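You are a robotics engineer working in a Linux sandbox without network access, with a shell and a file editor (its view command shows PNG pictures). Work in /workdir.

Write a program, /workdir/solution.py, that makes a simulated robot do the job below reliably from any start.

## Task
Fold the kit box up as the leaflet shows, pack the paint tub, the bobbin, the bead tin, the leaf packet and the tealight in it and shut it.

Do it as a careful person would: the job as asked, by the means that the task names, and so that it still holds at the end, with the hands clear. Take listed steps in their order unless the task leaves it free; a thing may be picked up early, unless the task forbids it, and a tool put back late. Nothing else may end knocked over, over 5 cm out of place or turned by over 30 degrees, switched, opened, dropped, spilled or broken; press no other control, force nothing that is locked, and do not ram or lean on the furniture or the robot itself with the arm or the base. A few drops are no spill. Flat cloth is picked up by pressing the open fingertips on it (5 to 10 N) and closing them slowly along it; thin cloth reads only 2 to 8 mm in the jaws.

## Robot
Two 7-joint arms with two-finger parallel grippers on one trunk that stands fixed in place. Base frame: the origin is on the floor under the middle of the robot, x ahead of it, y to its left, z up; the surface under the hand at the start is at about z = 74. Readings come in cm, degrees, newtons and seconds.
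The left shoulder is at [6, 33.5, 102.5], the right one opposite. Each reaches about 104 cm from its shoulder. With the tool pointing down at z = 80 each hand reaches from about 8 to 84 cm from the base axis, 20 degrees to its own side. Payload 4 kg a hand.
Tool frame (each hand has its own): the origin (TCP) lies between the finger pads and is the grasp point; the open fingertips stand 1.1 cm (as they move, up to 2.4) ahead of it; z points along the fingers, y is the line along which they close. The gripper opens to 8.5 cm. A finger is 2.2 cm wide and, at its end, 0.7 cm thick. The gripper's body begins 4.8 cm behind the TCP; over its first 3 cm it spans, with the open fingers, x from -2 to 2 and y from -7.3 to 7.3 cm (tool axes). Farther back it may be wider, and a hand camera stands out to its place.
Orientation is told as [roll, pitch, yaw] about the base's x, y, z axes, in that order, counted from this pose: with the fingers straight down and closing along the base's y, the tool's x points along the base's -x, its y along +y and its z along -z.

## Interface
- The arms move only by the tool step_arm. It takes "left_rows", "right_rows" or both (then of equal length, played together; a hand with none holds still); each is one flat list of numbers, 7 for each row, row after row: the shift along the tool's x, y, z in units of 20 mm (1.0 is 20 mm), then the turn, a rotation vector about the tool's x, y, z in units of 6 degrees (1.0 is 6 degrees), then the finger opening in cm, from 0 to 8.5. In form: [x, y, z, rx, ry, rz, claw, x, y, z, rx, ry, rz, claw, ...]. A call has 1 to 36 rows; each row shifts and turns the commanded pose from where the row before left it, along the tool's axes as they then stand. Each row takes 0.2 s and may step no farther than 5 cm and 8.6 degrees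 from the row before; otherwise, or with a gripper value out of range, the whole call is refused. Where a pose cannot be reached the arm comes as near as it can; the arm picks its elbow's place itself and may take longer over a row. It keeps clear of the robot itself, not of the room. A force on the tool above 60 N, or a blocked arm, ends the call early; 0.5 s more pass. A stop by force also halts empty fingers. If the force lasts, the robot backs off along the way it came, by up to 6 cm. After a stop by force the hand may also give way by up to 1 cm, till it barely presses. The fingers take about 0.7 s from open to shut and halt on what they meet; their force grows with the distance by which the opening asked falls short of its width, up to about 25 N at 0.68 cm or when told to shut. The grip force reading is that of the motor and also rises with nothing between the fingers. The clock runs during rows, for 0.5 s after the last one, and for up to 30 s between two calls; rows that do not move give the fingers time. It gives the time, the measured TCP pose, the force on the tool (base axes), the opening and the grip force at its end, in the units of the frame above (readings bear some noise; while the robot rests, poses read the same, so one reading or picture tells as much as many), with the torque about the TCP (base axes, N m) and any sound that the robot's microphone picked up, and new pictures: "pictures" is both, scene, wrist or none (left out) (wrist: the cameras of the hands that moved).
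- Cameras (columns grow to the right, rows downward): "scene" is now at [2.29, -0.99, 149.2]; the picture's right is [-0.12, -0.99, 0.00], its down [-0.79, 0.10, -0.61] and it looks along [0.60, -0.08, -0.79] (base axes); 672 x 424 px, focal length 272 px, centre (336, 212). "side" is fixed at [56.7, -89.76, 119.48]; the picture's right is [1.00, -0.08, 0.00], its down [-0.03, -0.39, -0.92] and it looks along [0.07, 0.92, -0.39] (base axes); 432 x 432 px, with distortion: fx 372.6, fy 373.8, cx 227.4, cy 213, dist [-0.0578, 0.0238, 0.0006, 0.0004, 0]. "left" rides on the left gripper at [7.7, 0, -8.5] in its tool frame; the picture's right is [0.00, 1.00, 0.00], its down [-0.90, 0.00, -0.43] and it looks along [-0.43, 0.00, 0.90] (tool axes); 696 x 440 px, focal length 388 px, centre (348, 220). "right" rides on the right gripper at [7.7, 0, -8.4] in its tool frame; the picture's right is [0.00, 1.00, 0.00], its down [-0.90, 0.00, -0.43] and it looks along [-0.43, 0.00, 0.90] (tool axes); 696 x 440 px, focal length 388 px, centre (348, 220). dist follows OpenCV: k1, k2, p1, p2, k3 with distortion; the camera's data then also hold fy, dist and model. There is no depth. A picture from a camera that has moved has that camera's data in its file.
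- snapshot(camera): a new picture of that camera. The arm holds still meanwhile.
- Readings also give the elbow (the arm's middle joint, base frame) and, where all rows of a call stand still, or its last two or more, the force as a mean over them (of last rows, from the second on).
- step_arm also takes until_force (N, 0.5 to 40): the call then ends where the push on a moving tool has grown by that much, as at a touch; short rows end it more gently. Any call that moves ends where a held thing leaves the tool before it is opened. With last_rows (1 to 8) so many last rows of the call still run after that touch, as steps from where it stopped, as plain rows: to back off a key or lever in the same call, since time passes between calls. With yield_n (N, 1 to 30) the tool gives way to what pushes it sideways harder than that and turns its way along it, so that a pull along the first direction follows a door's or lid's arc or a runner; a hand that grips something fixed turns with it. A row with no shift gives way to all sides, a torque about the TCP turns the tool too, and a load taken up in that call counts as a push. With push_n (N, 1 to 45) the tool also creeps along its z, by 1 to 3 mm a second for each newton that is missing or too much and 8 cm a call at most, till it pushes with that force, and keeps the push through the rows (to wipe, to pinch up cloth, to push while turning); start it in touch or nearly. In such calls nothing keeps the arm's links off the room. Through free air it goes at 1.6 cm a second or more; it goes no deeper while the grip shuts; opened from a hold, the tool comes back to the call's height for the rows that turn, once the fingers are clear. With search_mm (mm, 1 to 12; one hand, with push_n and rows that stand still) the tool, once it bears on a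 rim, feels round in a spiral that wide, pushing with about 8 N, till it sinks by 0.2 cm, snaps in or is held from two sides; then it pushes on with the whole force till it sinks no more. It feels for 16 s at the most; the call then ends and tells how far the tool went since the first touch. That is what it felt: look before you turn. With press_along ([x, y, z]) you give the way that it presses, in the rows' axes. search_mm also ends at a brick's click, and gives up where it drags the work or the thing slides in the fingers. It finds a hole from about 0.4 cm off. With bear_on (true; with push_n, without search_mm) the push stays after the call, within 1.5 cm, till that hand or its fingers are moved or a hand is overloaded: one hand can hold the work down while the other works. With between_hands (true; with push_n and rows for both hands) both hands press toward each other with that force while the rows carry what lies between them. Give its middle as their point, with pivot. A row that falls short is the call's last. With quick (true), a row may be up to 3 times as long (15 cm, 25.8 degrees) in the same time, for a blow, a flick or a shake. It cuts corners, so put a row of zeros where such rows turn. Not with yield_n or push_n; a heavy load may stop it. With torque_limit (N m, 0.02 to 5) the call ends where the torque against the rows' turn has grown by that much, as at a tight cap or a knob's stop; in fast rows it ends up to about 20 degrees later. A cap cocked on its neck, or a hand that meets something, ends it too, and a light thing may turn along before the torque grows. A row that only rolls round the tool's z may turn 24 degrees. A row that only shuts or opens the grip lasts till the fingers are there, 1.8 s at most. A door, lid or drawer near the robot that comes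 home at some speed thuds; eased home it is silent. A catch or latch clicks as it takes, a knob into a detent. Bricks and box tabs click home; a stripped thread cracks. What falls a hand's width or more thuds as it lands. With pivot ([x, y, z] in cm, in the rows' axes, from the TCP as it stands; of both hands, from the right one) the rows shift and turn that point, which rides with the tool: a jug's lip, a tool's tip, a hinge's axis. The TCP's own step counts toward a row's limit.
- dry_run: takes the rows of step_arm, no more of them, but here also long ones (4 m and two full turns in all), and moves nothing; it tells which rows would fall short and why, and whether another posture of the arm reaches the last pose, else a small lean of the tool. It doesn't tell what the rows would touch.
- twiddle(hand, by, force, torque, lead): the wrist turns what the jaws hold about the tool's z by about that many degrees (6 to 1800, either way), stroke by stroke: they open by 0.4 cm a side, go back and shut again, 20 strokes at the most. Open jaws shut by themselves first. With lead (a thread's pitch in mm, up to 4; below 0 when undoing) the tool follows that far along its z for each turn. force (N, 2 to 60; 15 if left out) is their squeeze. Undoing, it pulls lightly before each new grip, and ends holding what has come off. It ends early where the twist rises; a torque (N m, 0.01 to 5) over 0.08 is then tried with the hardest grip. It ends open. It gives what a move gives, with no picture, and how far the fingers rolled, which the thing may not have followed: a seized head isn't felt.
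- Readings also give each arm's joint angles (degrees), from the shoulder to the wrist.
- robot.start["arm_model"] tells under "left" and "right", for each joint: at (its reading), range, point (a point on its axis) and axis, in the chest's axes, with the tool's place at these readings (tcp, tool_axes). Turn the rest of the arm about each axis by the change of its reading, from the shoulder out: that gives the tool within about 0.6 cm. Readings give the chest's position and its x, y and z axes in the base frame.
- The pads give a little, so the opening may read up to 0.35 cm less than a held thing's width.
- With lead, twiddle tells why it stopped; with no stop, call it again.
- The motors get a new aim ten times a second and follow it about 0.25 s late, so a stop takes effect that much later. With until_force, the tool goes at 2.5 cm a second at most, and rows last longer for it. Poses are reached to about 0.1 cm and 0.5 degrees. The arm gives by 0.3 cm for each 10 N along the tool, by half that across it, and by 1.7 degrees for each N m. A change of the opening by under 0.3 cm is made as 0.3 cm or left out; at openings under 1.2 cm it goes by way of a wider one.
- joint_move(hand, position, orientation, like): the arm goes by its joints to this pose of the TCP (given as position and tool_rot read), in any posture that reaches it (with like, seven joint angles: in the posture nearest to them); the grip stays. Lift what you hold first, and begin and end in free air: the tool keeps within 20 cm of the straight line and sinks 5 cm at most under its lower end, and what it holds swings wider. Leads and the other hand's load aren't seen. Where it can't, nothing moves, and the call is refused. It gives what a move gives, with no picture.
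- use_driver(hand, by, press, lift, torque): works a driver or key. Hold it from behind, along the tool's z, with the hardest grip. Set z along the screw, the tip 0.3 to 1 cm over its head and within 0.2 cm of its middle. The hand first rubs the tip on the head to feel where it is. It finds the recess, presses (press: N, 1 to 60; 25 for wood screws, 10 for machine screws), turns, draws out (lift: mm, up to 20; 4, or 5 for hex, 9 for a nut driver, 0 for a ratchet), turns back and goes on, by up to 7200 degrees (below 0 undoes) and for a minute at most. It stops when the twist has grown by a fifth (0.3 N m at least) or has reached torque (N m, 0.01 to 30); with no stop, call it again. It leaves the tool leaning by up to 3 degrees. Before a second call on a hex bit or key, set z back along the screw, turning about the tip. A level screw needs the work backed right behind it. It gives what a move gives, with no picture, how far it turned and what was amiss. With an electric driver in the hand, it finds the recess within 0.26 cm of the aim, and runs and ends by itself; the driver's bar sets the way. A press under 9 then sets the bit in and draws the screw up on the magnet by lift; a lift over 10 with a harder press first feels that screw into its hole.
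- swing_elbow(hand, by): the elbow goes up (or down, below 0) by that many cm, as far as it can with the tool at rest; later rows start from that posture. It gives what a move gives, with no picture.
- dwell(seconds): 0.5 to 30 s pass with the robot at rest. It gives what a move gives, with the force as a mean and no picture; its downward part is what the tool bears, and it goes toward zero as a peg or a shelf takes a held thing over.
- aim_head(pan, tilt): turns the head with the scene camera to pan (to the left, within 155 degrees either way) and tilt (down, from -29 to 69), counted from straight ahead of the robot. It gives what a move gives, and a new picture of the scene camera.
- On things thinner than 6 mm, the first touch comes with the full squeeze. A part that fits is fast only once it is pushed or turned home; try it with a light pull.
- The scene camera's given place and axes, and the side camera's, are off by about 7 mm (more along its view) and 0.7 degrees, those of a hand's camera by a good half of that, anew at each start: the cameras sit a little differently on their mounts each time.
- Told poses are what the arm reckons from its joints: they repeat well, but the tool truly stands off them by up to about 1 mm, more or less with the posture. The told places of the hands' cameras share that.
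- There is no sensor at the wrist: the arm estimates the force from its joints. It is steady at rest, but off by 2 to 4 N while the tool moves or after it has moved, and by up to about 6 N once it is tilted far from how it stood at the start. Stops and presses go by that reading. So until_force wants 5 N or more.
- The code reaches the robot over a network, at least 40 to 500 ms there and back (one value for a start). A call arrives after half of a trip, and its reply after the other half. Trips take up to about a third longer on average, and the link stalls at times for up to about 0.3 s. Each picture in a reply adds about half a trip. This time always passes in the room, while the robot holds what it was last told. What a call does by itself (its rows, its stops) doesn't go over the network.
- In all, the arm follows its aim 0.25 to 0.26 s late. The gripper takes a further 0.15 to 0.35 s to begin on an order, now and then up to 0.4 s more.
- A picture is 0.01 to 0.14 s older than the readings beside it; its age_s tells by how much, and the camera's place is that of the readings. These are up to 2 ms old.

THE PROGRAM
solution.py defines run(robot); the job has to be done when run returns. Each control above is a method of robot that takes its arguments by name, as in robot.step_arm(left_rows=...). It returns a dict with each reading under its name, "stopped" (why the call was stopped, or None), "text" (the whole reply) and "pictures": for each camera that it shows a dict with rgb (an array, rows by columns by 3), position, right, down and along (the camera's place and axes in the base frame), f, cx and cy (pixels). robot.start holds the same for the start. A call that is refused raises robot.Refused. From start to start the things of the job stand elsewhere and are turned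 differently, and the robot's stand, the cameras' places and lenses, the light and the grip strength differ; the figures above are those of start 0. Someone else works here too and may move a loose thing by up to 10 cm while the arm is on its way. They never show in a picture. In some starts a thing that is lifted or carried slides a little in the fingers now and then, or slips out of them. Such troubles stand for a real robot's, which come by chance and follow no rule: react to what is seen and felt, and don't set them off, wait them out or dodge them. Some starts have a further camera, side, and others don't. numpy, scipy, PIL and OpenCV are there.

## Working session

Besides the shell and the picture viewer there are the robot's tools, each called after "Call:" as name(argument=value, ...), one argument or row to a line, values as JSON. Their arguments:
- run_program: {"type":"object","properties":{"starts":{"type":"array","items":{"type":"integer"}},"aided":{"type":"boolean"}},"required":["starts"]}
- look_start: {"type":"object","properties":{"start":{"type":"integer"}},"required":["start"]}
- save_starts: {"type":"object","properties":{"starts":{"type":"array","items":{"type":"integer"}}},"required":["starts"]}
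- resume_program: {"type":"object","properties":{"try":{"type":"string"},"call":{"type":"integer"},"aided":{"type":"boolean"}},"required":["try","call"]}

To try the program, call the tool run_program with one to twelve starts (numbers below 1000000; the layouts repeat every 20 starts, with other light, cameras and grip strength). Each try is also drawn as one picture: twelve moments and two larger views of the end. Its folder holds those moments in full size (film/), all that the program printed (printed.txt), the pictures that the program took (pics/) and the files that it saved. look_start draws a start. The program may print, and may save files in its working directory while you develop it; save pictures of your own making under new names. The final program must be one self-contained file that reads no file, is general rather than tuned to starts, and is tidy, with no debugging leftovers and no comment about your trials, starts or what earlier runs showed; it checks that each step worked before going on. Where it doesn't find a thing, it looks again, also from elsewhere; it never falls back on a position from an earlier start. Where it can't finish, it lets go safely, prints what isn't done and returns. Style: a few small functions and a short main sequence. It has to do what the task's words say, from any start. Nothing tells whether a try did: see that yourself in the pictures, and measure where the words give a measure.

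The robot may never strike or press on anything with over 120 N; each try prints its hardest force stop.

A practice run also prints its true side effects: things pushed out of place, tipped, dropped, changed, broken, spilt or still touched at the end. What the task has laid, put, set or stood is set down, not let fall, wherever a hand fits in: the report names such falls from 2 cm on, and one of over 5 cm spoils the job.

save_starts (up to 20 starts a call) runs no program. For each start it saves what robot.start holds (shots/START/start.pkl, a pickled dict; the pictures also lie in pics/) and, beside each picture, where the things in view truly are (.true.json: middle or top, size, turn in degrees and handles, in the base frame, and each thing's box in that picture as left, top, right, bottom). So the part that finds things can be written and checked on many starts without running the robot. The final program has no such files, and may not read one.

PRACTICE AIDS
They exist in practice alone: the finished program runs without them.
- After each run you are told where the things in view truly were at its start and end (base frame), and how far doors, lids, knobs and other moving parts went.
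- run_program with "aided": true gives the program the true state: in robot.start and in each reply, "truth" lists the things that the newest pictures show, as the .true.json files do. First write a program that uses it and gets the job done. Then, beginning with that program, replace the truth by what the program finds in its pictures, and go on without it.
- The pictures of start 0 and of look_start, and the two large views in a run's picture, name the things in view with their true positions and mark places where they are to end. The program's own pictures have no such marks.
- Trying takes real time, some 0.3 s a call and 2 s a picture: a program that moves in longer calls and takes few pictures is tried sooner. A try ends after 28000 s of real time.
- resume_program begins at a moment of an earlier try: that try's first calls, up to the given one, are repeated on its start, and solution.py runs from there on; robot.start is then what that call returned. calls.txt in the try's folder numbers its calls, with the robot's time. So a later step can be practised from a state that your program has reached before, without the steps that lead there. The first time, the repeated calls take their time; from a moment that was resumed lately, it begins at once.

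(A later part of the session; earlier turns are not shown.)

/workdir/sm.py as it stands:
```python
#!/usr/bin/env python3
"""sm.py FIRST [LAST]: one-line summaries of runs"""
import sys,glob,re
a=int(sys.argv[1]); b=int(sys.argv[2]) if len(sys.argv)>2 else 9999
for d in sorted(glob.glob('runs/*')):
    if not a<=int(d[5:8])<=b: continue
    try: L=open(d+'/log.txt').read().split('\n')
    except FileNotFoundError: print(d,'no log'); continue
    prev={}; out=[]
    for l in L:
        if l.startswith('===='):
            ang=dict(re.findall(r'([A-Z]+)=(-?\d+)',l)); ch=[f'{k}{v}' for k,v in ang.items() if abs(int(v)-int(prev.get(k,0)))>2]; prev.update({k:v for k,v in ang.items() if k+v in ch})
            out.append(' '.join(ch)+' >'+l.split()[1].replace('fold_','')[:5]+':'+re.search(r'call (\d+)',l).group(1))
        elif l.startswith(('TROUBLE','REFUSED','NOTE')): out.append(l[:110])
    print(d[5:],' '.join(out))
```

Call:
run_program(
  starts=[0,1,2,3,6,10,12,5],
  aided=true,
)

```text
start 0: the program ran to its end; ended at 754 s after 392 calls; force stops 0; side effects: none; picture: runs/061_start0/film.png
truly, at the start (base frame, cm): kit box middle [57.5, -23.0, 74.1], turned -90.0 degrees; paint tub middle [66.0, 11.0, 76.4], turned -90.0 degrees; kit box inside top [57.7, -23.0, 74.3], turned -90.0 degrees; bobbin middle [66.0, 1.0, 76.1], turned -90.0 degrees; bead tin middle [58.5, 6.0, 76.0], turned -90.0 degrees; leaf packet middle [51.0, 11.0, 75.9], turned -90.0 degrees; tealight middle [51.0, 0.5, 76.4], turned -90.0 degrees; kit box front wall middle [47.9, -23.0, 74.1], turned to -0.0 degrees (shut 90.0, open 0.0); kit box wall top middle [45.1, -23.0, 74.1], turned to -0.0 degrees (shut 90.0, open 0.0); kit box inner wall middle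 [42.4, -23.0, 74.1], turned to -0.0 degrees (shut 90.0, open 0.0); kit box left front ear middle [47.8, -10.9, 74.1], turned to -0.0 degrees (shut 90.0, open 0.0); goods work board middle [58.5, 6.0, 74.4], turned -90.0 degrees; kit box right front ear middle [47.8, -35.1, 74.1], turned to -0.0 degrees (shut 90.0, open 0.0); kit box left side middle [57.5, -10.9, 74.1], turned to 0.0 degrees (shut 90.0, open 0.0); kit box right side middle [57.5, -35.1, 74.1], turned to 0.0 degrees (shut 90.0, open 0.0); kit box back wall middle [67.2, -23.0, 74.1], turned to -0.0 degrees (shut 90.0, open 0.0)
truly, at the end (base frame, cm): kit box middle [45.8, -23.3, 74.1], turned -88.0 degrees; paint tub middle [44.7, -17.1, 75.8], turned -88.0 degrees; kit box inside top [46.0, -23.3, 74.3], turned -88.0 degrees; bobbin middle [49.4, -25.8, 75.5], turned -88.0 degrees; bead tin middle [48.9, -19.4, 75.4], turned -88.0 degrees; leaf packet middle [44.3, -23.2, 75.3], turned -178.0 degrees; tealight middle [45.6, -29.3, 75.8], turned -88.0 degrees; kit box right side middle [46.2, -32.9, 76.6], turned to 89.3 degrees (shut 90.0, open 0.0); kit box right lid wing middle [46.6, -32.5, 77.2], turned to 88.6 degrees (shut 90.0, open 0.0); kit box right front ear middle [39.2, -30.3, 76.6], turned to 89.6 degrees (shut 90.0, open 0.0); kit box left side middle [45.5, -13.6, 76.6], turned to 89.3 degrees (shut 90.0, open 0.0); kit box left lid wing middle [45.9, -14.0, 77.2], turned to 88.3 degrees (shut 90.0, open 0.0); kit box left front ear middle [38.8, -16.8, 76.6], turned to 89.6 degrees (shut 90.0, open 0.0); kit box right back ear middle [52.9, -30.0, 76.6], turned to 89.5 degrees (shut 90.0, open 0.0); kit box wall top middle [39.0, -23.5, 79.1], turned to 86.2 degrees (shut 90.0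, open 0.0); kit box lid middle [46.5, -23.2, 79.0], turned to 92.8 degrees (shut 90.0, open 0.0)
truly, parts that move: kit box front wall turns from 90 (shut) to 0 (open) degrees: -0 at the start, -0 to 90.7 on the way, 89.4 at the end; kit box wall top turns from 90 (shut) to 0 (open) degrees: -0 at the start, -0 to 97.9 on the way, 86.2 at the end; kit box inner wall turns from 90 (shut) to 0 (open) degrees: -0 at the start, -1 to 107.7 on the way, 92.9 at the end; kit box left front ear turns from 90 (shut) to 0 (open) degrees: -0 at the start, -27.1 to 160.1 on the way, 89.6 at the end; kit box right front ear turns from 90 (shut) to 0 (open) degrees: -0 at the start, -43 to 159.1 on the way, 89.6 at the end; kit box left side turns from 90 (shut) to 0 (open) degrees: 0 at the start, 0 to 146.1 on the way, 89.3 at the end; kit box right side turns from 90 (shut) to 0 (open) degrees: 0 at the start, 0 to 150.6 on the way, 89.3 at the end; kit box back wall turns from 90 (shut) to 0 (open) degrees: -0 at the start, -0 to 91.2 on the way, 36.7 at the end

start 1: the program ran to its end; ended at 42 s after 23 calls; force stops 0; side effects: none; picture: runs/061_start1/film.png
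truly, at the start (base frame, cm): kit box middle [52.5, -13.0, 74.1], turned -90.0 degrees; paint tub middle [61.0, 21.0, 76.4], turned -90.0 degrees; kit box inside top [52.7, -13.0, 74.3], turned -90.0 degrees; bobbin middle [61.0, 11.0, 76.1], turned -90.0 degrees; bead tin middle [53.5, 16.0, 76.0], turned -90.0 degrees; leaf packet middle [46.0, 21.0, 75.9], turned -90.0 degrees; tealight middle [46.0, 10.5, 76.4], turned -90.0 degrees; goods work board middle [53.5, 16.0, 74.4], turned -90.0 degrees; kit box front wall middle [42.9, -13.0, 74.1], turned to -0.0 degrees (shut 90.0, open 0.0); kit box wall top middle [40.1, -13.0, 74.1], turned to -0.0 degrees (shut 90.0, open 0.0); kit box inner wall middle [37.4, -13.0, 74.1], turned to -0.0 degrees (shut 90.0, open 0.0); kit box left front ear middle [42.8, -0.9, 74.1], turned to -0.0 degrees (shut 90.0, open 0.0); kit box right front ear middle [42.8, -25.1, 74.1], turned to -0.0 degrees (shut 90.0, open 0.0); kit box left side middle [52.5, -0.9, 74.1], turned to 0.0 degrees (shut 90.0, open 0.0); kit box right side middle [52.5, -25.1, 74.1], turned to 0.0 degrees (shut 90.0, open 0.0); kit box back wall middle [62.2, -13.0, 74.1], turned to -0.0 degrees (shut 90.0, open 0.0)
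truly, at the end (base frame, cm): kit box middle [52.5, -13.0, 74.2], turned -90.0 degrees; paint tub middle [61.0, 21.0, 76.4], turned -90.0 degrees; kit box inside top [52.7, -13.0, 74.3], turned -90.0 degrees; bobbin middle [61.0, 11.0, 76.1], turned -90.0 degrees; bead tin middle [53.5, 16.0, 76.0], turned -90.0 degrees; leaf packet middle [46.0, 21.0, 75.9], turned -90.0 degrees; tealight middle [46.0, 10.5, 76.4], turned -90.0 degrees; kit box left side middle [52.5, -0.9, 74.2], turned to 0.0 degrees (shut 90.0, open 0.0); kit box left front ear middle [42.8, -0.9, 74.2], turned to 0.0 degrees (shut 90.0, open 0.0); kit box front wall middle [42.9, -13.0, 74.2], turned to 0.0 degrees (shut 90.0, open 0.0); kit box left back ear middle [62.1, -0.9, 74.2], turned to 0.0 degrees (shut 90.0, open 0.0); kit box wall top middle [40.1, -13.0, 74.2], turned to -0.0 degrees (shut 90.0, open 0.0); kit box back wall middle [62.2, -13.0, 74.1], turned to -0.0 degrees (shut 90.0, open 0.0); kit box right side middle [52.5, -25.1, 74.2], turned to 0.0 degrees (shut 90.0, open 0.0); kit box inner wall middle [37.4, -13.0, 74.2], turned to -0.0 degrees (shut 90.0, open 0.0); kit box right back ear middle [62.1, -25.1, 74.2], turned to 0.0 degrees (shut 90.0, open 0.0)
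truly, parts that move: kit box front wall turns from 90 (shut) to 0 (open) degrees: -0 at the start, -0 to -0 on the way, 0 at the end; kit box wall top turns from 90 (shut) to 0 (open) degrees: -0 at the start, -0 to -0 on the way, -0 at the end; kit box inner wall turns from 90 (shut) to 0 (open) degrees: -0 at the start, -0 to -0 on the way, -0 at the end; kit box left front ear turns from 90 (shut) to 0 (open) degrees: -0 at the start, -0 to -0 on the way, 0 at the end; kit box right front ear turns from 90 (shut) to 0 (open) degrees: -0 at the start, -0 to -0 on the way, 0 at the end; kit box left side turns from 90 (shut) to 0 (open) degrees: 0 at the start, 0 to 0 on the way, 0 at the end; kit box right side turns from 90 (shut) to 0 (open) degrees: 0 at the start, 0 to 0 on the way, 0 at the end; kit box back wall turns from 90 (shut) to 0 (open) degrees: -0 at the start, -0 to -0 on the way, -0 at the end
TROUBLE survey the left hand could not move on: out of reach
While letting go: the left hand could not move on: out of reach.

start 2: the program ran to its end; ended at 183 s after 97 calls; force stops 0; side effects: none; picture: runs/061_start2/film.png
truly, at the start (base frame, cm): kit box middle [47.5, -18.0, 74.1], turned -90.0 degrees; paint tub middle [56.0, 16.0, 76.4], turned -90.0 degrees; kit box inside top [47.7, -18.0, 74.3], turned -90.0 degrees; bobbin middle [56.0, 6.0, 76.1], turned -90.0 degrees; bead tin middle [48.5, 11.0, 76.0], turned -90.0 degrees; leaf packet middle [41.0, 16.0, 75.9], turned -90.0 degrees; tealight middle [41.0, 5.5, 76.4], turned -90.0 degrees; kit box back wall middle [57.2, -18.0, 74.1], turned to -0.0 degrees (shut 90.0, open 0.0); kit box right side middle [47.5, -30.1, 74.1], turned to 0.0 degrees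 (shut 90.0, open 0.0); kit box right back ear middle [57.1, -30.1, 74.1], turned to 0.0 degrees (shut 90.0, open 0.0); kit box front wall middle [37.9, -18.0, 74.1], turned to -0.0 degrees (shut 90.0, open 0.0); kit box left side middle [47.5, -5.9, 74.1], turned to 0.0 degrees (shut 90.0, open 0.0); kit box left back ear middle [57.1, -5.9, 74.1], turned to 0.0 degrees (shut 90.0, open 0.0); kit box wall top middle [35.1, -18.0, 74.1], turned to -0.0 degrees (shut 90.0, open 0.0); kit box lid middle [66.3, -18.0, 74.1], turned to 0.0 degrees (shut 90.0, open 0.0); kit box right front ear middle [37.8, -30.1, 74.1], turned to -0.0 degrees (shut 90.0, open 0.0)
truly, at the end (base frame, cm): kit box middle [47.7, -18.2, 74.2], turned -90.0 degrees; paint tub middle [56.0, 16.0, 76.4], turned -90.0 degrees; kit box inside top [47.9, -18.2, 74.3], turned -90.0 degrees; bobbin middle [56.0, 6.0, 76.1], turned -90.0 degrees; bead tin middle [48.5, 11.0, 76.0], turned -90.0 degrees; leaf packet middle [41.0, 16.0, 75.9], turned -90.0 degrees; tealight middle [41.0, 5.5, 76.4], turned -90.0 degrees; kit box right side middle [47.6, -28.1, 76.6], turned to 85.3 degrees (shut 90.0, open 0.0); kit box right back ear middle [57.1, -28.9, 76.5], turned to -16.1 degrees (shut 90.0, open 0.0); kit box right front ear middle [38.0, -28.8, 76.5], turned to -16.1 degrees (shut 90.0, open 0.0); kit box left side middle [47.8, -6.1, 74.2], turned to 0.1 degrees (shut 90.0, open 0.0); kit box back wall middle [57.4, -18.3, 74.1], turned to -0.0 degrees (shut 90.0, open 0.0); kit box front wall middle [38.1, -18.1, 74.2], turned to 0.0 degrees (shut 90.0, open 0.0); kit box left front ear middle [38.1, -6.0, 74.2], turned to 0.0 degrees (shut 90.0, open 0.0); kit box left back ear middle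 [57.4, -6.2, 74.2], turned to 0.0 degrees (shut 90.0, open 0.0); kit box wall top middle [35.3, -18.1, 74.2], turned to -0.0 degrees (shut 90.0, open 0.0)
truly, parts that move: kit box back wall turns from 90 (shut) to 0 (open) degrees: -0 at the start, -0 to -0 on the way, -0 at the end; kit box right side turns from 90 (shut) to 0 (open) degrees: 0 at the start, 0 to 149.3 on the way, 85.3 at the end; kit box right back ear turns from 90 (shut) to 0 (open) degrees: 0 at the start, -37.9 to 0 on the way, -16.1 at the end; kit box front wall turns from 90 (shut) to 0 (open) degrees: -0 at the start, -0 to -0 on the way, 0 at the end; kit box left side turns from 90 (shut) to 0 (open) degrees: 0 at the start, 0 to 0.1 on the way, 0.1 at the end; kit box left back ear turns from 90 (shut) to 0 (open) degrees: 0 at the start, 0 to 0 on the way, 0 at the end; kit box wall top turns from 90 (shut) to 0 (open) degrees: -0 at the start, -0 to -0 on the way, -0 at the end; kit box lid turns from 90 (shut) to 0 (open) degrees: 0 at the start, 0 to 0 on the way, -0 at the end
TROUBLE fold_sides the left side would not come off the table

start 3: the program ran to its end; ended at 387 s after 216 calls; force stops 1, the hardest at 64 N; side effects: none; picture: runs/061_start3/film.png
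truly, at the start (base frame, cm): kit box middle [52.5, -8.0, 74.1], turned -90.0 degrees; paint tub middle [62.3, 27.1, 76.4], turned -88.0 degrees; kit box inside top [52.7, -8.0, 74.3], turned -90.0 degrees; bobbin middle [62.6, 17.1, 76.1], turned -88.0 degrees; bead tin middle [54.9, 21.8, 76.0], turned -88.0 degrees; leaf packet middle [47.3, 26.6, 75.9], turned -88.0 degrees; tealight middle [47.6, 16.1, 76.4], turned -88.0 degrees; kit box front wall middle [42.9, -8.0, 74.1], turned to -0.0 degrees (shut 90.0, open 0.0); kit box wall top middle [40.1, -8.0, 74.1], turned to -0.0 degrees (shut 90.0, open 0.0); kit box right front ear middle [42.8, -20.1, 74.1], turned to -0.0 degrees (shut 90.0, open 0.0); kit box inner wall middle [37.4, -8.0, 74.1], turned to -0.0 degrees (shut 90.0, open 0.0); kit box right side middle [52.5, -20.1, 74.1], turned to 0.0 degrees (shut 90.0, open 0.0); kit box left front ear middle [42.8, 4.1, 74.1], turned to -0.0 degrees (shut 90.0, open 0.0); kit box back wall middle [62.2, -8.0, 74.1], turned to -0.0 degrees (shut 90.0, open 0.0); kit box left side middle [52.5, 4.1, 74.1], turned to 0.0 degrees (shut 90.0, open 0.0); kit box right back ear middle [62.1, -20.1, 74.1], turned to 0.0 degrees (shut 90.0, open 0.0)
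truly, at the end (base frame, cm): kit box middle [44.8, -5.3, 74.2], turned -89.0 degrees; paint tub middle [62.3, 27.1, 76.4], turned -88.0 degrees; kit box inside top [45.0, -5.3, 74.3], turned -89.0 degrees; bobbin middle [62.6, 17.1, 76.1], turned -88.0 degrees; bead tin middle [54.9, 21.8, 76.0], turned -88.0 degrees; leaf packet middle [47.3, 26.6, 75.9], turned -88.0 degrees; tealight middle [47.6, 16.1, 76.4], turned -88.0 degrees; kit box wall top middle [38.0, -5.4, 79.1], turned to 86.1 degrees (shut 90.0, open 0.0); kit box inner wall middle [38.4, -5.4, 76.7], turned to 93.0 degrees (shut 90.0, open 0.0); kit box front wall middle [37.7, -5.4, 76.6], turned to 89.4 degrees (shut 90.0, open 0.0); kit box lid middle [63.4, -4.8, 75.7], turned to 13.7 degrees (shut 90.0, open 0.0); kit box right front ear middle [38.2, -12.2, 76.6], turned to 89.6 degrees (shut 90.0, open 0.0); kit box left front ear middle [37.8, 1.3, 76.6], turned to 89.6 degrees (shut 90.0, open 0.0); kit box lid flap middle [71.8, -4.6, 77.8], turned to 0.5 degrees (shut 90.0, open 0.0); kit box left back ear middle [51.6, 1.8, 76.6], turned to 87.3 degrees (shut 90.0, open 0.0); kit box right side middle [45.1, -15.0, 76.6], turned to 89.2 degrees (shut 90.0, open 0.0)
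truly, parts that move: kit box front wall turns from 90 (shut) to 0 (open) degrees: -0 at the start, -0 to 91.3 on the way, 89.4 at the end; kit box wall top turns from 90 (shut) to 0 (open) degrees: -0 at the start, -0 to 97.8 on the way, 86.1 at the end; kit box right front ear turns from 90 (shut) to 0 (open) degrees: -0 at the start, -34.1 to 108 on the way, 89.6 at the end; kit box inner wall turns from 90 (shut) to 0 (open) degrees: -0 at the start, -0.8 to 109 on the way, 93 at the end; kit box right side turns from 90 (shut) to 0 (open) degrees: 0 at the start, 0 to 148.4 on the way, 89.2 at the end; kit box left front ear turns from 90 (shut) to 0 (open) degrees: -0 at the start, -28.1 to 158.9 on the way, 89.6 at the end; kit box back wall turns from 90 (shut) to 0 (open) degrees: -0 at the start, -0.2 to 5.6 on the way, 5.6 at the end; kit box left side turns from 90 (shut) to 0 (open) degrees: 0 at the start, 0 to 147 on the way, 89.1 at the end
TROUBLE fold_back the right hand could not move on: stopped in row 13 (right hand): the force on the tool passed its limit at 64 N (the readings are from after the stop); the commanded pose is now the measured one

start 6: the program ran to its end; ended at 168 s after 106 calls; force stops 0; side effects: none; picture: runs/061_start6/film.png
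truly, at the start (base frame, cm): kit box middle [47.5, -28.0, 74.1], turned -90.0 degrees; paint tub middle [56.4, 6.2, 76.4], turned -94.0 degrees; kit box inside top [47.7, -28.0, 74.3], turned -90.0 degrees; bobbin middle [55.8, -3.7, 76.1], turned -94.0 degrees; bead tin middle [48.6, 1.7, 76.0], turned -94.0 degrees; leaf packet middle [41.4, 7.2, 75.9], turned -94.0 degrees; tealight middle [40.8, -3.3, 76.4], turned -94.0 degrees; goods work board middle [48.6, 1.7, 74.4], turned -94.0 degrees; kit box front wall middle [37.9, -28.0, 74.1], turned to -0.0 degrees (shut 90.0, open 0.0); kit box right side middle [47.5, -40.1, 74.1], turned to 0.0 degrees (shut 90.0, open 0.0); kit box wall top middle [35.1, -28.0, 74.1], turned to -0.0 degrees (shut 90.0, open 0.0); kit box right front ear middle [37.8, -40.1, 74.1], turned to -0.0 degrees (shut 90.0, open 0.0); kit box back wall middle [57.2, -28.0, 74.1], turned to -0.0 degrees (shut 90.0, open 0.0); kit box inner wall middle [32.4, -28.0, 74.1], turned to -0.0 degrees (shut 90.0, open 0.0); kit box left side middle [47.5, -15.9, 74.1], turned to 0.0 degrees (shut 90.0, open 0.0); kit box right back ear middle [57.1, -40.1, 74.1], turned to 0.0 degrees (shut 90.0, open 0.0)
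truly, at the end (base frame, cm): kit box middle [47.9, -28.3, 74.2], turned -91.0 degrees; paint tub middle [56.4, 6.2, 76.4], turned -94.0 degrees; kit box inside top [48.1, -28.3, 74.3], turned -91.0 degrees; bobbin middle [55.8, -3.7, 76.1], turned -94.0 degrees; bead tin middle [48.6, 1.7, 76.0], turned -94.0 degrees; leaf packet middle [41.4, 7.2, 75.9], turned -94.0 degrees; tealight middle [40.8, -3.3, 76.4], turned -94.0 degrees; kit box right side middle [47.7, -38.2, 76.6], turned to 83.9 degrees (shut 90.0, open 0.0); kit box right front ear middle [38.1, -38.8, 76.5], turned to -16.1 degrees (shut 90.0, open 0.0); kit box right back ear middle [57.2, -39.1, 76.5], turned to -16.1 degrees (shut 90.0, open 0.0); kit box left side middle [48.1, -16.2, 74.2], turned to 1.0 degrees (shut 90.0, open 0.0); kit box front wall middle [38.3, -28.1, 74.2], turned to 0.0 degrees (shut 90.0, open 0.0); kit box back wall middle [57.6, -28.5, 74.2], turned to 0.0 degrees (shut 90.0, open 0.0); kit box left front ear middle [38.4, -16.0, 74.2], turned to 0.0 degrees (shut 90.0, open 0.0); kit box left back ear middle [57.7, -16.4, 74.2], turned to 0.0 degrees (shut 90.0, open 0.0); kit box wall top middle [35.5, -28.1, 74.2], turned to -0.0 degrees (shut 90.0, open 0.0)
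truly, parts that move: kit box front wall turns from 90 (shut) to 0 (open) degrees: -0 at the start, -0 to -0 on the way, 0 at the end; kit box right side turns from 90 (shut) to 0 (open) degrees: 0 at the start, 0 to 149.3 on the way, 83.9 at the end; kit box wall top turns from 90 (shut) to 0 (open) degrees: -0 at the start, -0 to -0 on the way, -0 at the end; kit box right front ear turns from 90 (shut) to 0 (open) degrees: -0 at the start, -38.2 to -0 on the way, -16.1 at the end; kit box back wall turns from 90 (shut) to 0 (open) degrees: -0 at the start, -0 to -0 on the way, 0 at the end; kit box inner wall turns from 90 (shut) to 0 (open) degrees: -0 at the start, -0 to -0 on the way, -0 at the end; kit box left side turns from 90 (shut) to 0 (open) degrees: 0 at the start, 0 to 1 on the way, 1 at the end; kit box right back ear turns from 90 (shut) to 0 (open) degrees: 0 at the start, -38.2 to 0 on the way, -16.1 at the end
TROUBLE fold_sides the left side would not come off the table

start 10: the program ran to its end; ended at 352 s after 178 calls; force stops 0; side effects: none; picture: runs/061_start10/film.png
truly, at the start (base frame, cm): kit box middle [52.5, -28.0, 74.1], turned -90.0 degrees; paint tub middle [61.6, 6.5, 76.4], turned -90.0 degrees; kit box inside top [52.7, -28.0, 74.3], turned -90.0 degrees; bobbin middle [61.7, -3.5, 76.1], turned -90.0 degrees; bead tin middle [54.1, 1.4, 76.0], turned -90.0 degrees; leaf packet middle [46.6, 6.4, 75.9], turned -90.0 degrees; tealight middle [46.7, -4.1, 76.4], turned -90.0 degrees; kit box front wall middle [42.9, -28.0, 74.1], turned to -0.0 degrees (shut 90.0, open 0.0); goods work board middle [54.1, 1.4, 74.4], turned -90.0 degrees; kit box wall top middle [40.1, -28.0, 74.1], turned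 to -0.0 degrees (shut 90.0, open 0.0); kit box inner wall middle [37.4, -28.0, 74.1], turned to -0.0 degrees (shut 90.0, open 0.0); kit box right front ear middle [42.8, -40.1, 74.1], turned to -0.0 degrees (shut 90.0, open 0.0); kit box right side middle [52.5, -40.1, 74.1], turned to 0.0 degrees (shut 90.0, open 0.0); kit box left front ear middle [42.8, -15.9, 74.1], turned to -0.0 degrees (shut 90.0, open 0.0); kit box left side middle [52.5, -15.9, 74.1], turned to 0.0 degrees (shut 90.0, open 0.0); kit box back wall middle [62.2, -28.0, 74.1], turned to -0.0 degrees (shut 90.0, open 0.0)
truly, at the end (base frame, cm): kit box middle [53.3, -28.6, 74.1], turned -91.0 degrees; paint tub middle [61.6, 6.5, 76.4], turned -90.0 degrees; kit box inside top [53.4, -28.6, 74.3], turned -91.0 degrees; bobbin middle [61.7, -3.5, 76.1], turned -90.0 degrees; bead tin middle [54.1, 1.4, 76.0], turned -90.0 degrees; leaf packet middle [46.6, 6.4, 75.9], turned -90.0 degrees; tealight middle [46.7, -4.1, 76.4], turned -90.0 degrees; kit box wall top middle [46.4, -28.6, 79.1], turned to 82.6 degrees (shut 90.0, open 0.0); kit box left front ear middle [46.5, -21.8, 76.7], turned to 89.6 degrees (shut 90.0, open 0.0); kit box inner wall middle [46.8, -28.6, 76.7], turned to 96.5 degrees (shut 90.0, open 0.0); kit box front wall middle [46.1, -28.6, 76.6], turned to 89.4 degrees (shut 90.0, open 0.0); kit box left side middle [53.4, -18.9, 76.6], turned to 88.9 degrees (shut 90.0, open 0.0); kit box right side middle [53.2, -38.3, 76.6], turned to 88.9 degrees (shut 90.0, open 0.0); kit box right front ear middle [46.4, -35.3, 76.7], turned to 89.6 degrees (shut 90.0, open 0.0); kit box right back ear middle [60.1, -35.6, 76.6], turned to 88.2 degrees (shut 90.0, open 0.0);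 kit box left back ear middle [60.2, -21.7, 76.6], turned to 89.7 degrees (shut 90.0, open 0.0)
truly, parts that move: kit box front wall turns from 90 (shut) to 0 (open) degrees: -0 at the start, -0 to 90.8 on the way, 89.4 at the end; kit box wall top turns from 90 (shut) to 0 (open) degrees: -0 at the start, -0 to 97.5 on the way, 82.6 at the end; kit box inner wall turns from 90 (shut) to 0 (open) degrees: -0 at the start, -0 to 107.8 on the way, 96.5 at the end; kit box right front ear turns from 90 (shut) to 0 (open) degrees: -0 at the start, -39.7 to 161.2 on the way, 89.6 at the end; kit box right side turns from 90 (shut) to 0 (open) degrees: 0 at the start, 0 to 149.8 on the way, 88.9 at the end; kit box left front ear turns from 90 (shut) to 0 (open) degrees: -0 at the start, -28.2 to 160.7 on the way, 89.6 at the end; kit box left side turns from 90 (shut) to 0 (open) degrees: 0 at the start, 0 to 147 on the way, 88.9 at the end; kit box back wall turns from 90 (shut) to 0 (open) degrees: -0 at the start, -0 to -0 on the way, 0 at the end
TROUBLE fold_back the box is not to be seen

start 12: the program ran to its end; ended at 364 s after 175 calls; force stops 1, the hardest at 66 N; side effects: none; picture: runs/061_start12/film.png
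truly, at the start (base frame, cm): kit box middle [42.5, -8.0, 74.1], turned -90.0 degrees; paint tub middle [48.7, 26.1, 76.4], turned -91.0 degrees; kit box inside top [42.7, -8.0, 74.3], turned -90.0 degrees; bobbin middle [48.6, 16.1, 76.1], turned -91.0 degrees; bead tin middle [41.2, 21.3, 76.0], turned -91.0 degrees; leaf packet middle [33.7, 26.4, 75.9], turned -91.0 degrees; tealight middle [33.6, 15.9, 76.4], turned -91.0 degrees; kit box back wall middle [52.2, -8.0, 74.1], turned to -0.0 degrees (shut 90.0, open 0.0); kit box right back ear middle [52.1, -20.1, 74.1], turned to 0.0 degrees (shut 90.0, open 0.0); kit box lid middle [61.3, -8.0, 74.1], turned to 0.0 degrees (shut 90.0, open 0.0); kit box right lid wing middle [61.6, -19.0, 74.1], turned to 0.0 degrees (shut 90.0, open 0.0); kit box right side middle [42.5, -20.1, 74.1], turned to 0.0 degrees (shut 90.0, open 0.0); kit box left back ear middle [52.1, 4.1, 74.1], turned to 0.0 degrees (shut 90.0, open 0.0); kit box lid flap middle [69.9, -8.0, 74.1], turned to 0.0 degrees (shut 90.0, open 0.0); kit box left lid wing middle [61.6, 3.1, 74.1], turned to 0.0 degrees (shut 90.0, open 0.0); kit box left side middle [42.5, 4.1, 74.1], turned to 0.0 degrees (shut 90.0, open 0.0)
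truly, at the end (base frame, cm): kit box middle [43.7, -4.8, 74.2], turned -76.0 degrees; paint tub middle [48.7, 26.1, 76.4], turned -91.0 degrees; kit box inside top [43.9, -4.7, 74.3], turned -76.0 degrees; bobbin middle [48.6, 16.1, 76.1], turned -91.0 degrees; bead tin middle [41.2, 21.3, 76.0], turned -91.0 degrees; leaf packet middle [33.7, 26.4, 75.9], turned -91.0 degrees; tealight middle [33.6, 15.9, 76.4], turned -91.0 degrees; kit box inner wall middle [35.3, -7.0, 80.4], turned to 19.7 degrees (shut 90.0, open 0.0); kit box wall top middle [33.8, -7.3, 78.2], turned to 58.9 degrees (shut 90.0, open 0.0); kit box left front ear middle [35.2, 0.2, 76.8], turned to 86.4 degrees (shut 90.0, open 0.0); kit box left back ear middle [48.6, 3.8, 76.8], turned to 89.2 degrees (shut 90.0, open 0.0); kit box front wall middle [35.2, -7.0, 76.0], turned to 48.7 degrees (shut 90.0, open 0.0); kit box left side middle [41.3, 4.8, 76.6], turned to 85.1 degrees (shut 90.0, open 0.0); kit box back wall middle [53.1, -2.4, 74.2], turned to 0.1 degrees (shut 90.0, open 0.0); kit box right front ear middle [38.5, -13.4, 76.9], turned to 81.3 degrees (shut 90.0, open 0.0); kit box right side middle [46.2, -14.4, 76.6], turned to 83.2 degrees (shut 90.0, open 0.0)
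truly, parts that move: kit box back wall turns from 90 (shut) to 0 (open) degrees: -0 at the start, -0 to 0.2 on the way, 0.1 at the end; kit box right back ear turns from 90 (shut) to 0 (open) degrees: 0 at the start, -29.7 to 0 on the way, -12.6 at the end; kit box lid turns from 90 (shut) to 0 (open) degrees: 0 at the start, -0.1 to 0 on the way, -0.1 at the end; kit box right lid wing turns from 90 (shut) to 0 (open) degrees: 0 at the start, 0 to 0 on the way, 0 at the end; kit box right side turns from 90 (shut) to 0 (open) degrees: 0 at the start, 0 to 147.3 on the way, 83.2 at the end; kit box left back ear turns from 90 (shut) to 0 (open) degrees: 0 at the start, -32.1 to 161.7 on the way, 89.2 at the end; kit box lid flap turns from 90 (shut) to 0 (open) degrees: 0 at the start, 0 to 0 on the way, 0 at the end; kit box left lid wing turns from 90 (shut) to 0 (open) degrees: 0 at the start, 0 to 0 on the way, 0 at the end
TROUBLE fold_front the left hand could not move on: stopped in row 7 (left hand): the force on the tool passed its limit at 66 N (the readings are from after the stop); the commanded pose is now the measured one

start 5: the program ran to its end; ended at 119 s after 64 calls; force stops 0; side effects: none; picture: runs/061_start5/film.png
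truly, at the start (base frame, cm): kit box middle [57.5, -13.0, 74.1], turned -90.0 degrees; paint tub middle [69.4, 21.3, 76.4], turned -91.0 degrees; kit box inside top [57.7, -13.0, 74.3], turned -90.0 degrees; bobbin middle [69.2, 11.3, 76.1], turned -91.0 degrees; bead tin middle [61.8, 16.4, 76.0], turned -91.0 degrees; leaf packet middle [54.4, 21.6, 75.9], turned -91.0 degrees; tealight middle [54.2, 11.1, 76.4], turned -91.0 degrees; goods work board middle [61.8, 16.4, 74.4], turned -91.0 degrees; kit box front wall middle [47.9, -13.0, 74.1], turned to -0.0 degrees (shut 90.0, open 0.0); kit box wall top middle [45.1, -13.0, 74.1], turned to -0.0 degrees (shut 90.0, open 0.0); kit box right front ear middle [47.8, -25.1, 74.1], turned to -0.0 degrees (shut 90.0, open 0.0); kit box right side middle [57.5, -25.1, 74.1], turned to 0.0 degrees (shut 90.0, open 0.0); kit box inner wall middle [42.4, -13.0, 74.1], turned to -0.0 degrees (shut 90.0, open 0.0); kit box back wall middle [67.2, -13.0, 74.1], turned to -0.0 degrees (shut 90.0, open 0.0); kit box left front ear middle [47.8, -0.9, 74.1], turned to -0.0 degrees (shut 90.0, open 0.0); kit box left side middle [57.5, -0.9, 74.1], turned to 0.0 degrees (shut 90.0, open 0.0)
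truly, at the end (base frame, cm): kit box middle [57.5, -13.0, 74.2], turned -90.0 degrees; paint tub middle [69.4, 21.3, 76.4], turned -91.0 degrees; kit box inside top [57.7, -13.0, 74.3], turned -90.0 degrees; bobbin middle [69.2, 11.3, 76.1], turned -91.0 degrees; bead tin middle [61.8, 16.4, 76.0], turned -91.0 degrees; leaf packet middle [54.4, 21.6, 75.9], turned -91.0 degrees; tealight middle [54.2, 11.1, 76.4], turned -91.0 degrees; kit box left side middle [57.5, -0.9, 74.2], turned to 0.0 degrees (shut 90.0, open 0.0); kit box right side middle [57.5, -25.1, 74.2], turned to 0.1 degrees (shut 90.0, open 0.0); kit box front wall middle [47.9, -13.0, 74.2], turned to 0.0 degrees (shut 90.0, open 0.0); kit box left front ear middle [47.8, -0.9, 74.2], turned to 0.0 degrees (shut 90.0, open 0.0); kit box back wall middle [67.2, -13.0, 74.2], turned to -0.0 degrees (shut 90.0, open 0.0); kit box left back ear middle [67.1, -0.9, 74.2], turned to 0.0 degrees (shut 90.0, open 0.0); kit box wall top middle [45.1, -13.0, 74.2], turned to -0.0 degrees (shut 90.0, open 0.0); kit box right back ear middle [67.1, -25.1, 74.2], turned to 0.0 degrees (shut 90.0, open 0.0); kit box right front ear middle [47.8, -25.1, 74.2], turned to 0.0 degrees (shut 90.0, open 0.0)
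truly, parts that move: kit box front wall turns from 90 (shut) to 0 (open) degrees: -0 at the start, -0 to -0 on the way, 0 at the end; kit box wall top turns from 90 (shut) to 0 (open) degrees: -0 at the start, -0 to -0 on the way, -0 at the end; kit box right front ear turns from 90 (shut) to 0 (open) degrees: -0 at the start, -0 to -0 on the way, 0 at the end; kit box right side turns from 90 (shut) to 0 (open) degrees: 0 at the start, 0 to 0.1 on the way, 0.1 at the end; kit box inner wall turns from 90 (shut) to 0 (open) degrees: -0 at the start, -0 to -0 on the way, -0 at the end; kit box back wall turns from 90 (shut) to 0 (open) degrees: -0 at the start, -0 to -0 on the way, -0 at the end; kit box left front ear turns from 90 (shut) to 0 (open) degrees: -0 at the start, -0 to -0 on the way, 0 at the end; kit box left side turns from 90 (shut) to 0 (open) degrees: 0 at the start, 0 to 0 on the way, 0 at the end
TROUBLE fold_sides the right side would not come off the table
```

```bash
cd /workdir; ./sm.py 61
```

```text
061_start0  >surve:0  >sides:26 RS85 RFE-19 RBE-19 LS83 LFE-10 LBE-10 >ears:74 RFE88 RBE88 LFE88 LBE90 >front:116 RS89 LS88 FW89 WT82 IW97 >back:163 BW40 >lid_e:192 FL57 RW90 LW89 >set_t:266  >pack_:279 BW37 >shut_:366 WT86 IW93 LID93 FL87 >done:392
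061_start1  >surve:0 TROUBLE the left hand could not move on: out of reach  >troub:23
061_start10  >surve:0  >sides:26 RS85 RFE-17 RBE-17 LS84 LFE-12 LBE-12 >ears:83 RFE90 RBE89 LFE89 LBE90 >front:125 RS89 LS88 FW89 WT82 IW97 >back:172 TROUBLE the box is not to be seen  >troub:178
061_start12  >surve:0  >sides:26 RS84 RFE-13 RBE-13 LS84 LFE-13 LBE-13 >ears:74 RFE59 LFE88 LBE90 >front:116 TROUBLE the left hand could not move on: stopped in row 7 (left hand): the force on the tool passed its limit  RFE81 FW49 WT59 IW20 >troub:175
061_start2  >surve:0  >sides:26 TROUBLE the left side would not come off the table RS85 RFE-16 RBE-16 >troub:97
061_start3  >surve:0  >sides:26 RS83 RFE-14 RBE-14 LS83 LFE-11 LBE-11 >ears:101 RFE57 LFE87 LBE88 >front:143 RS89 RFE90 LS88 LFE90 FW90 WT86 IW93 >back:190 TROUBLE the right hand could not move on: stopped in row 13 (right hand): the force on the tool passed its lim BW5 LID14 >troub:216
061_start5  >surve:0  >sides:26 TROUBLE the right side would not come off the table  >troub:64
061_start6  >surve:0  >sides:26 TROUBLE the left side would not come off the table RS84 RFE-16 RBE-16 >troub:106
```

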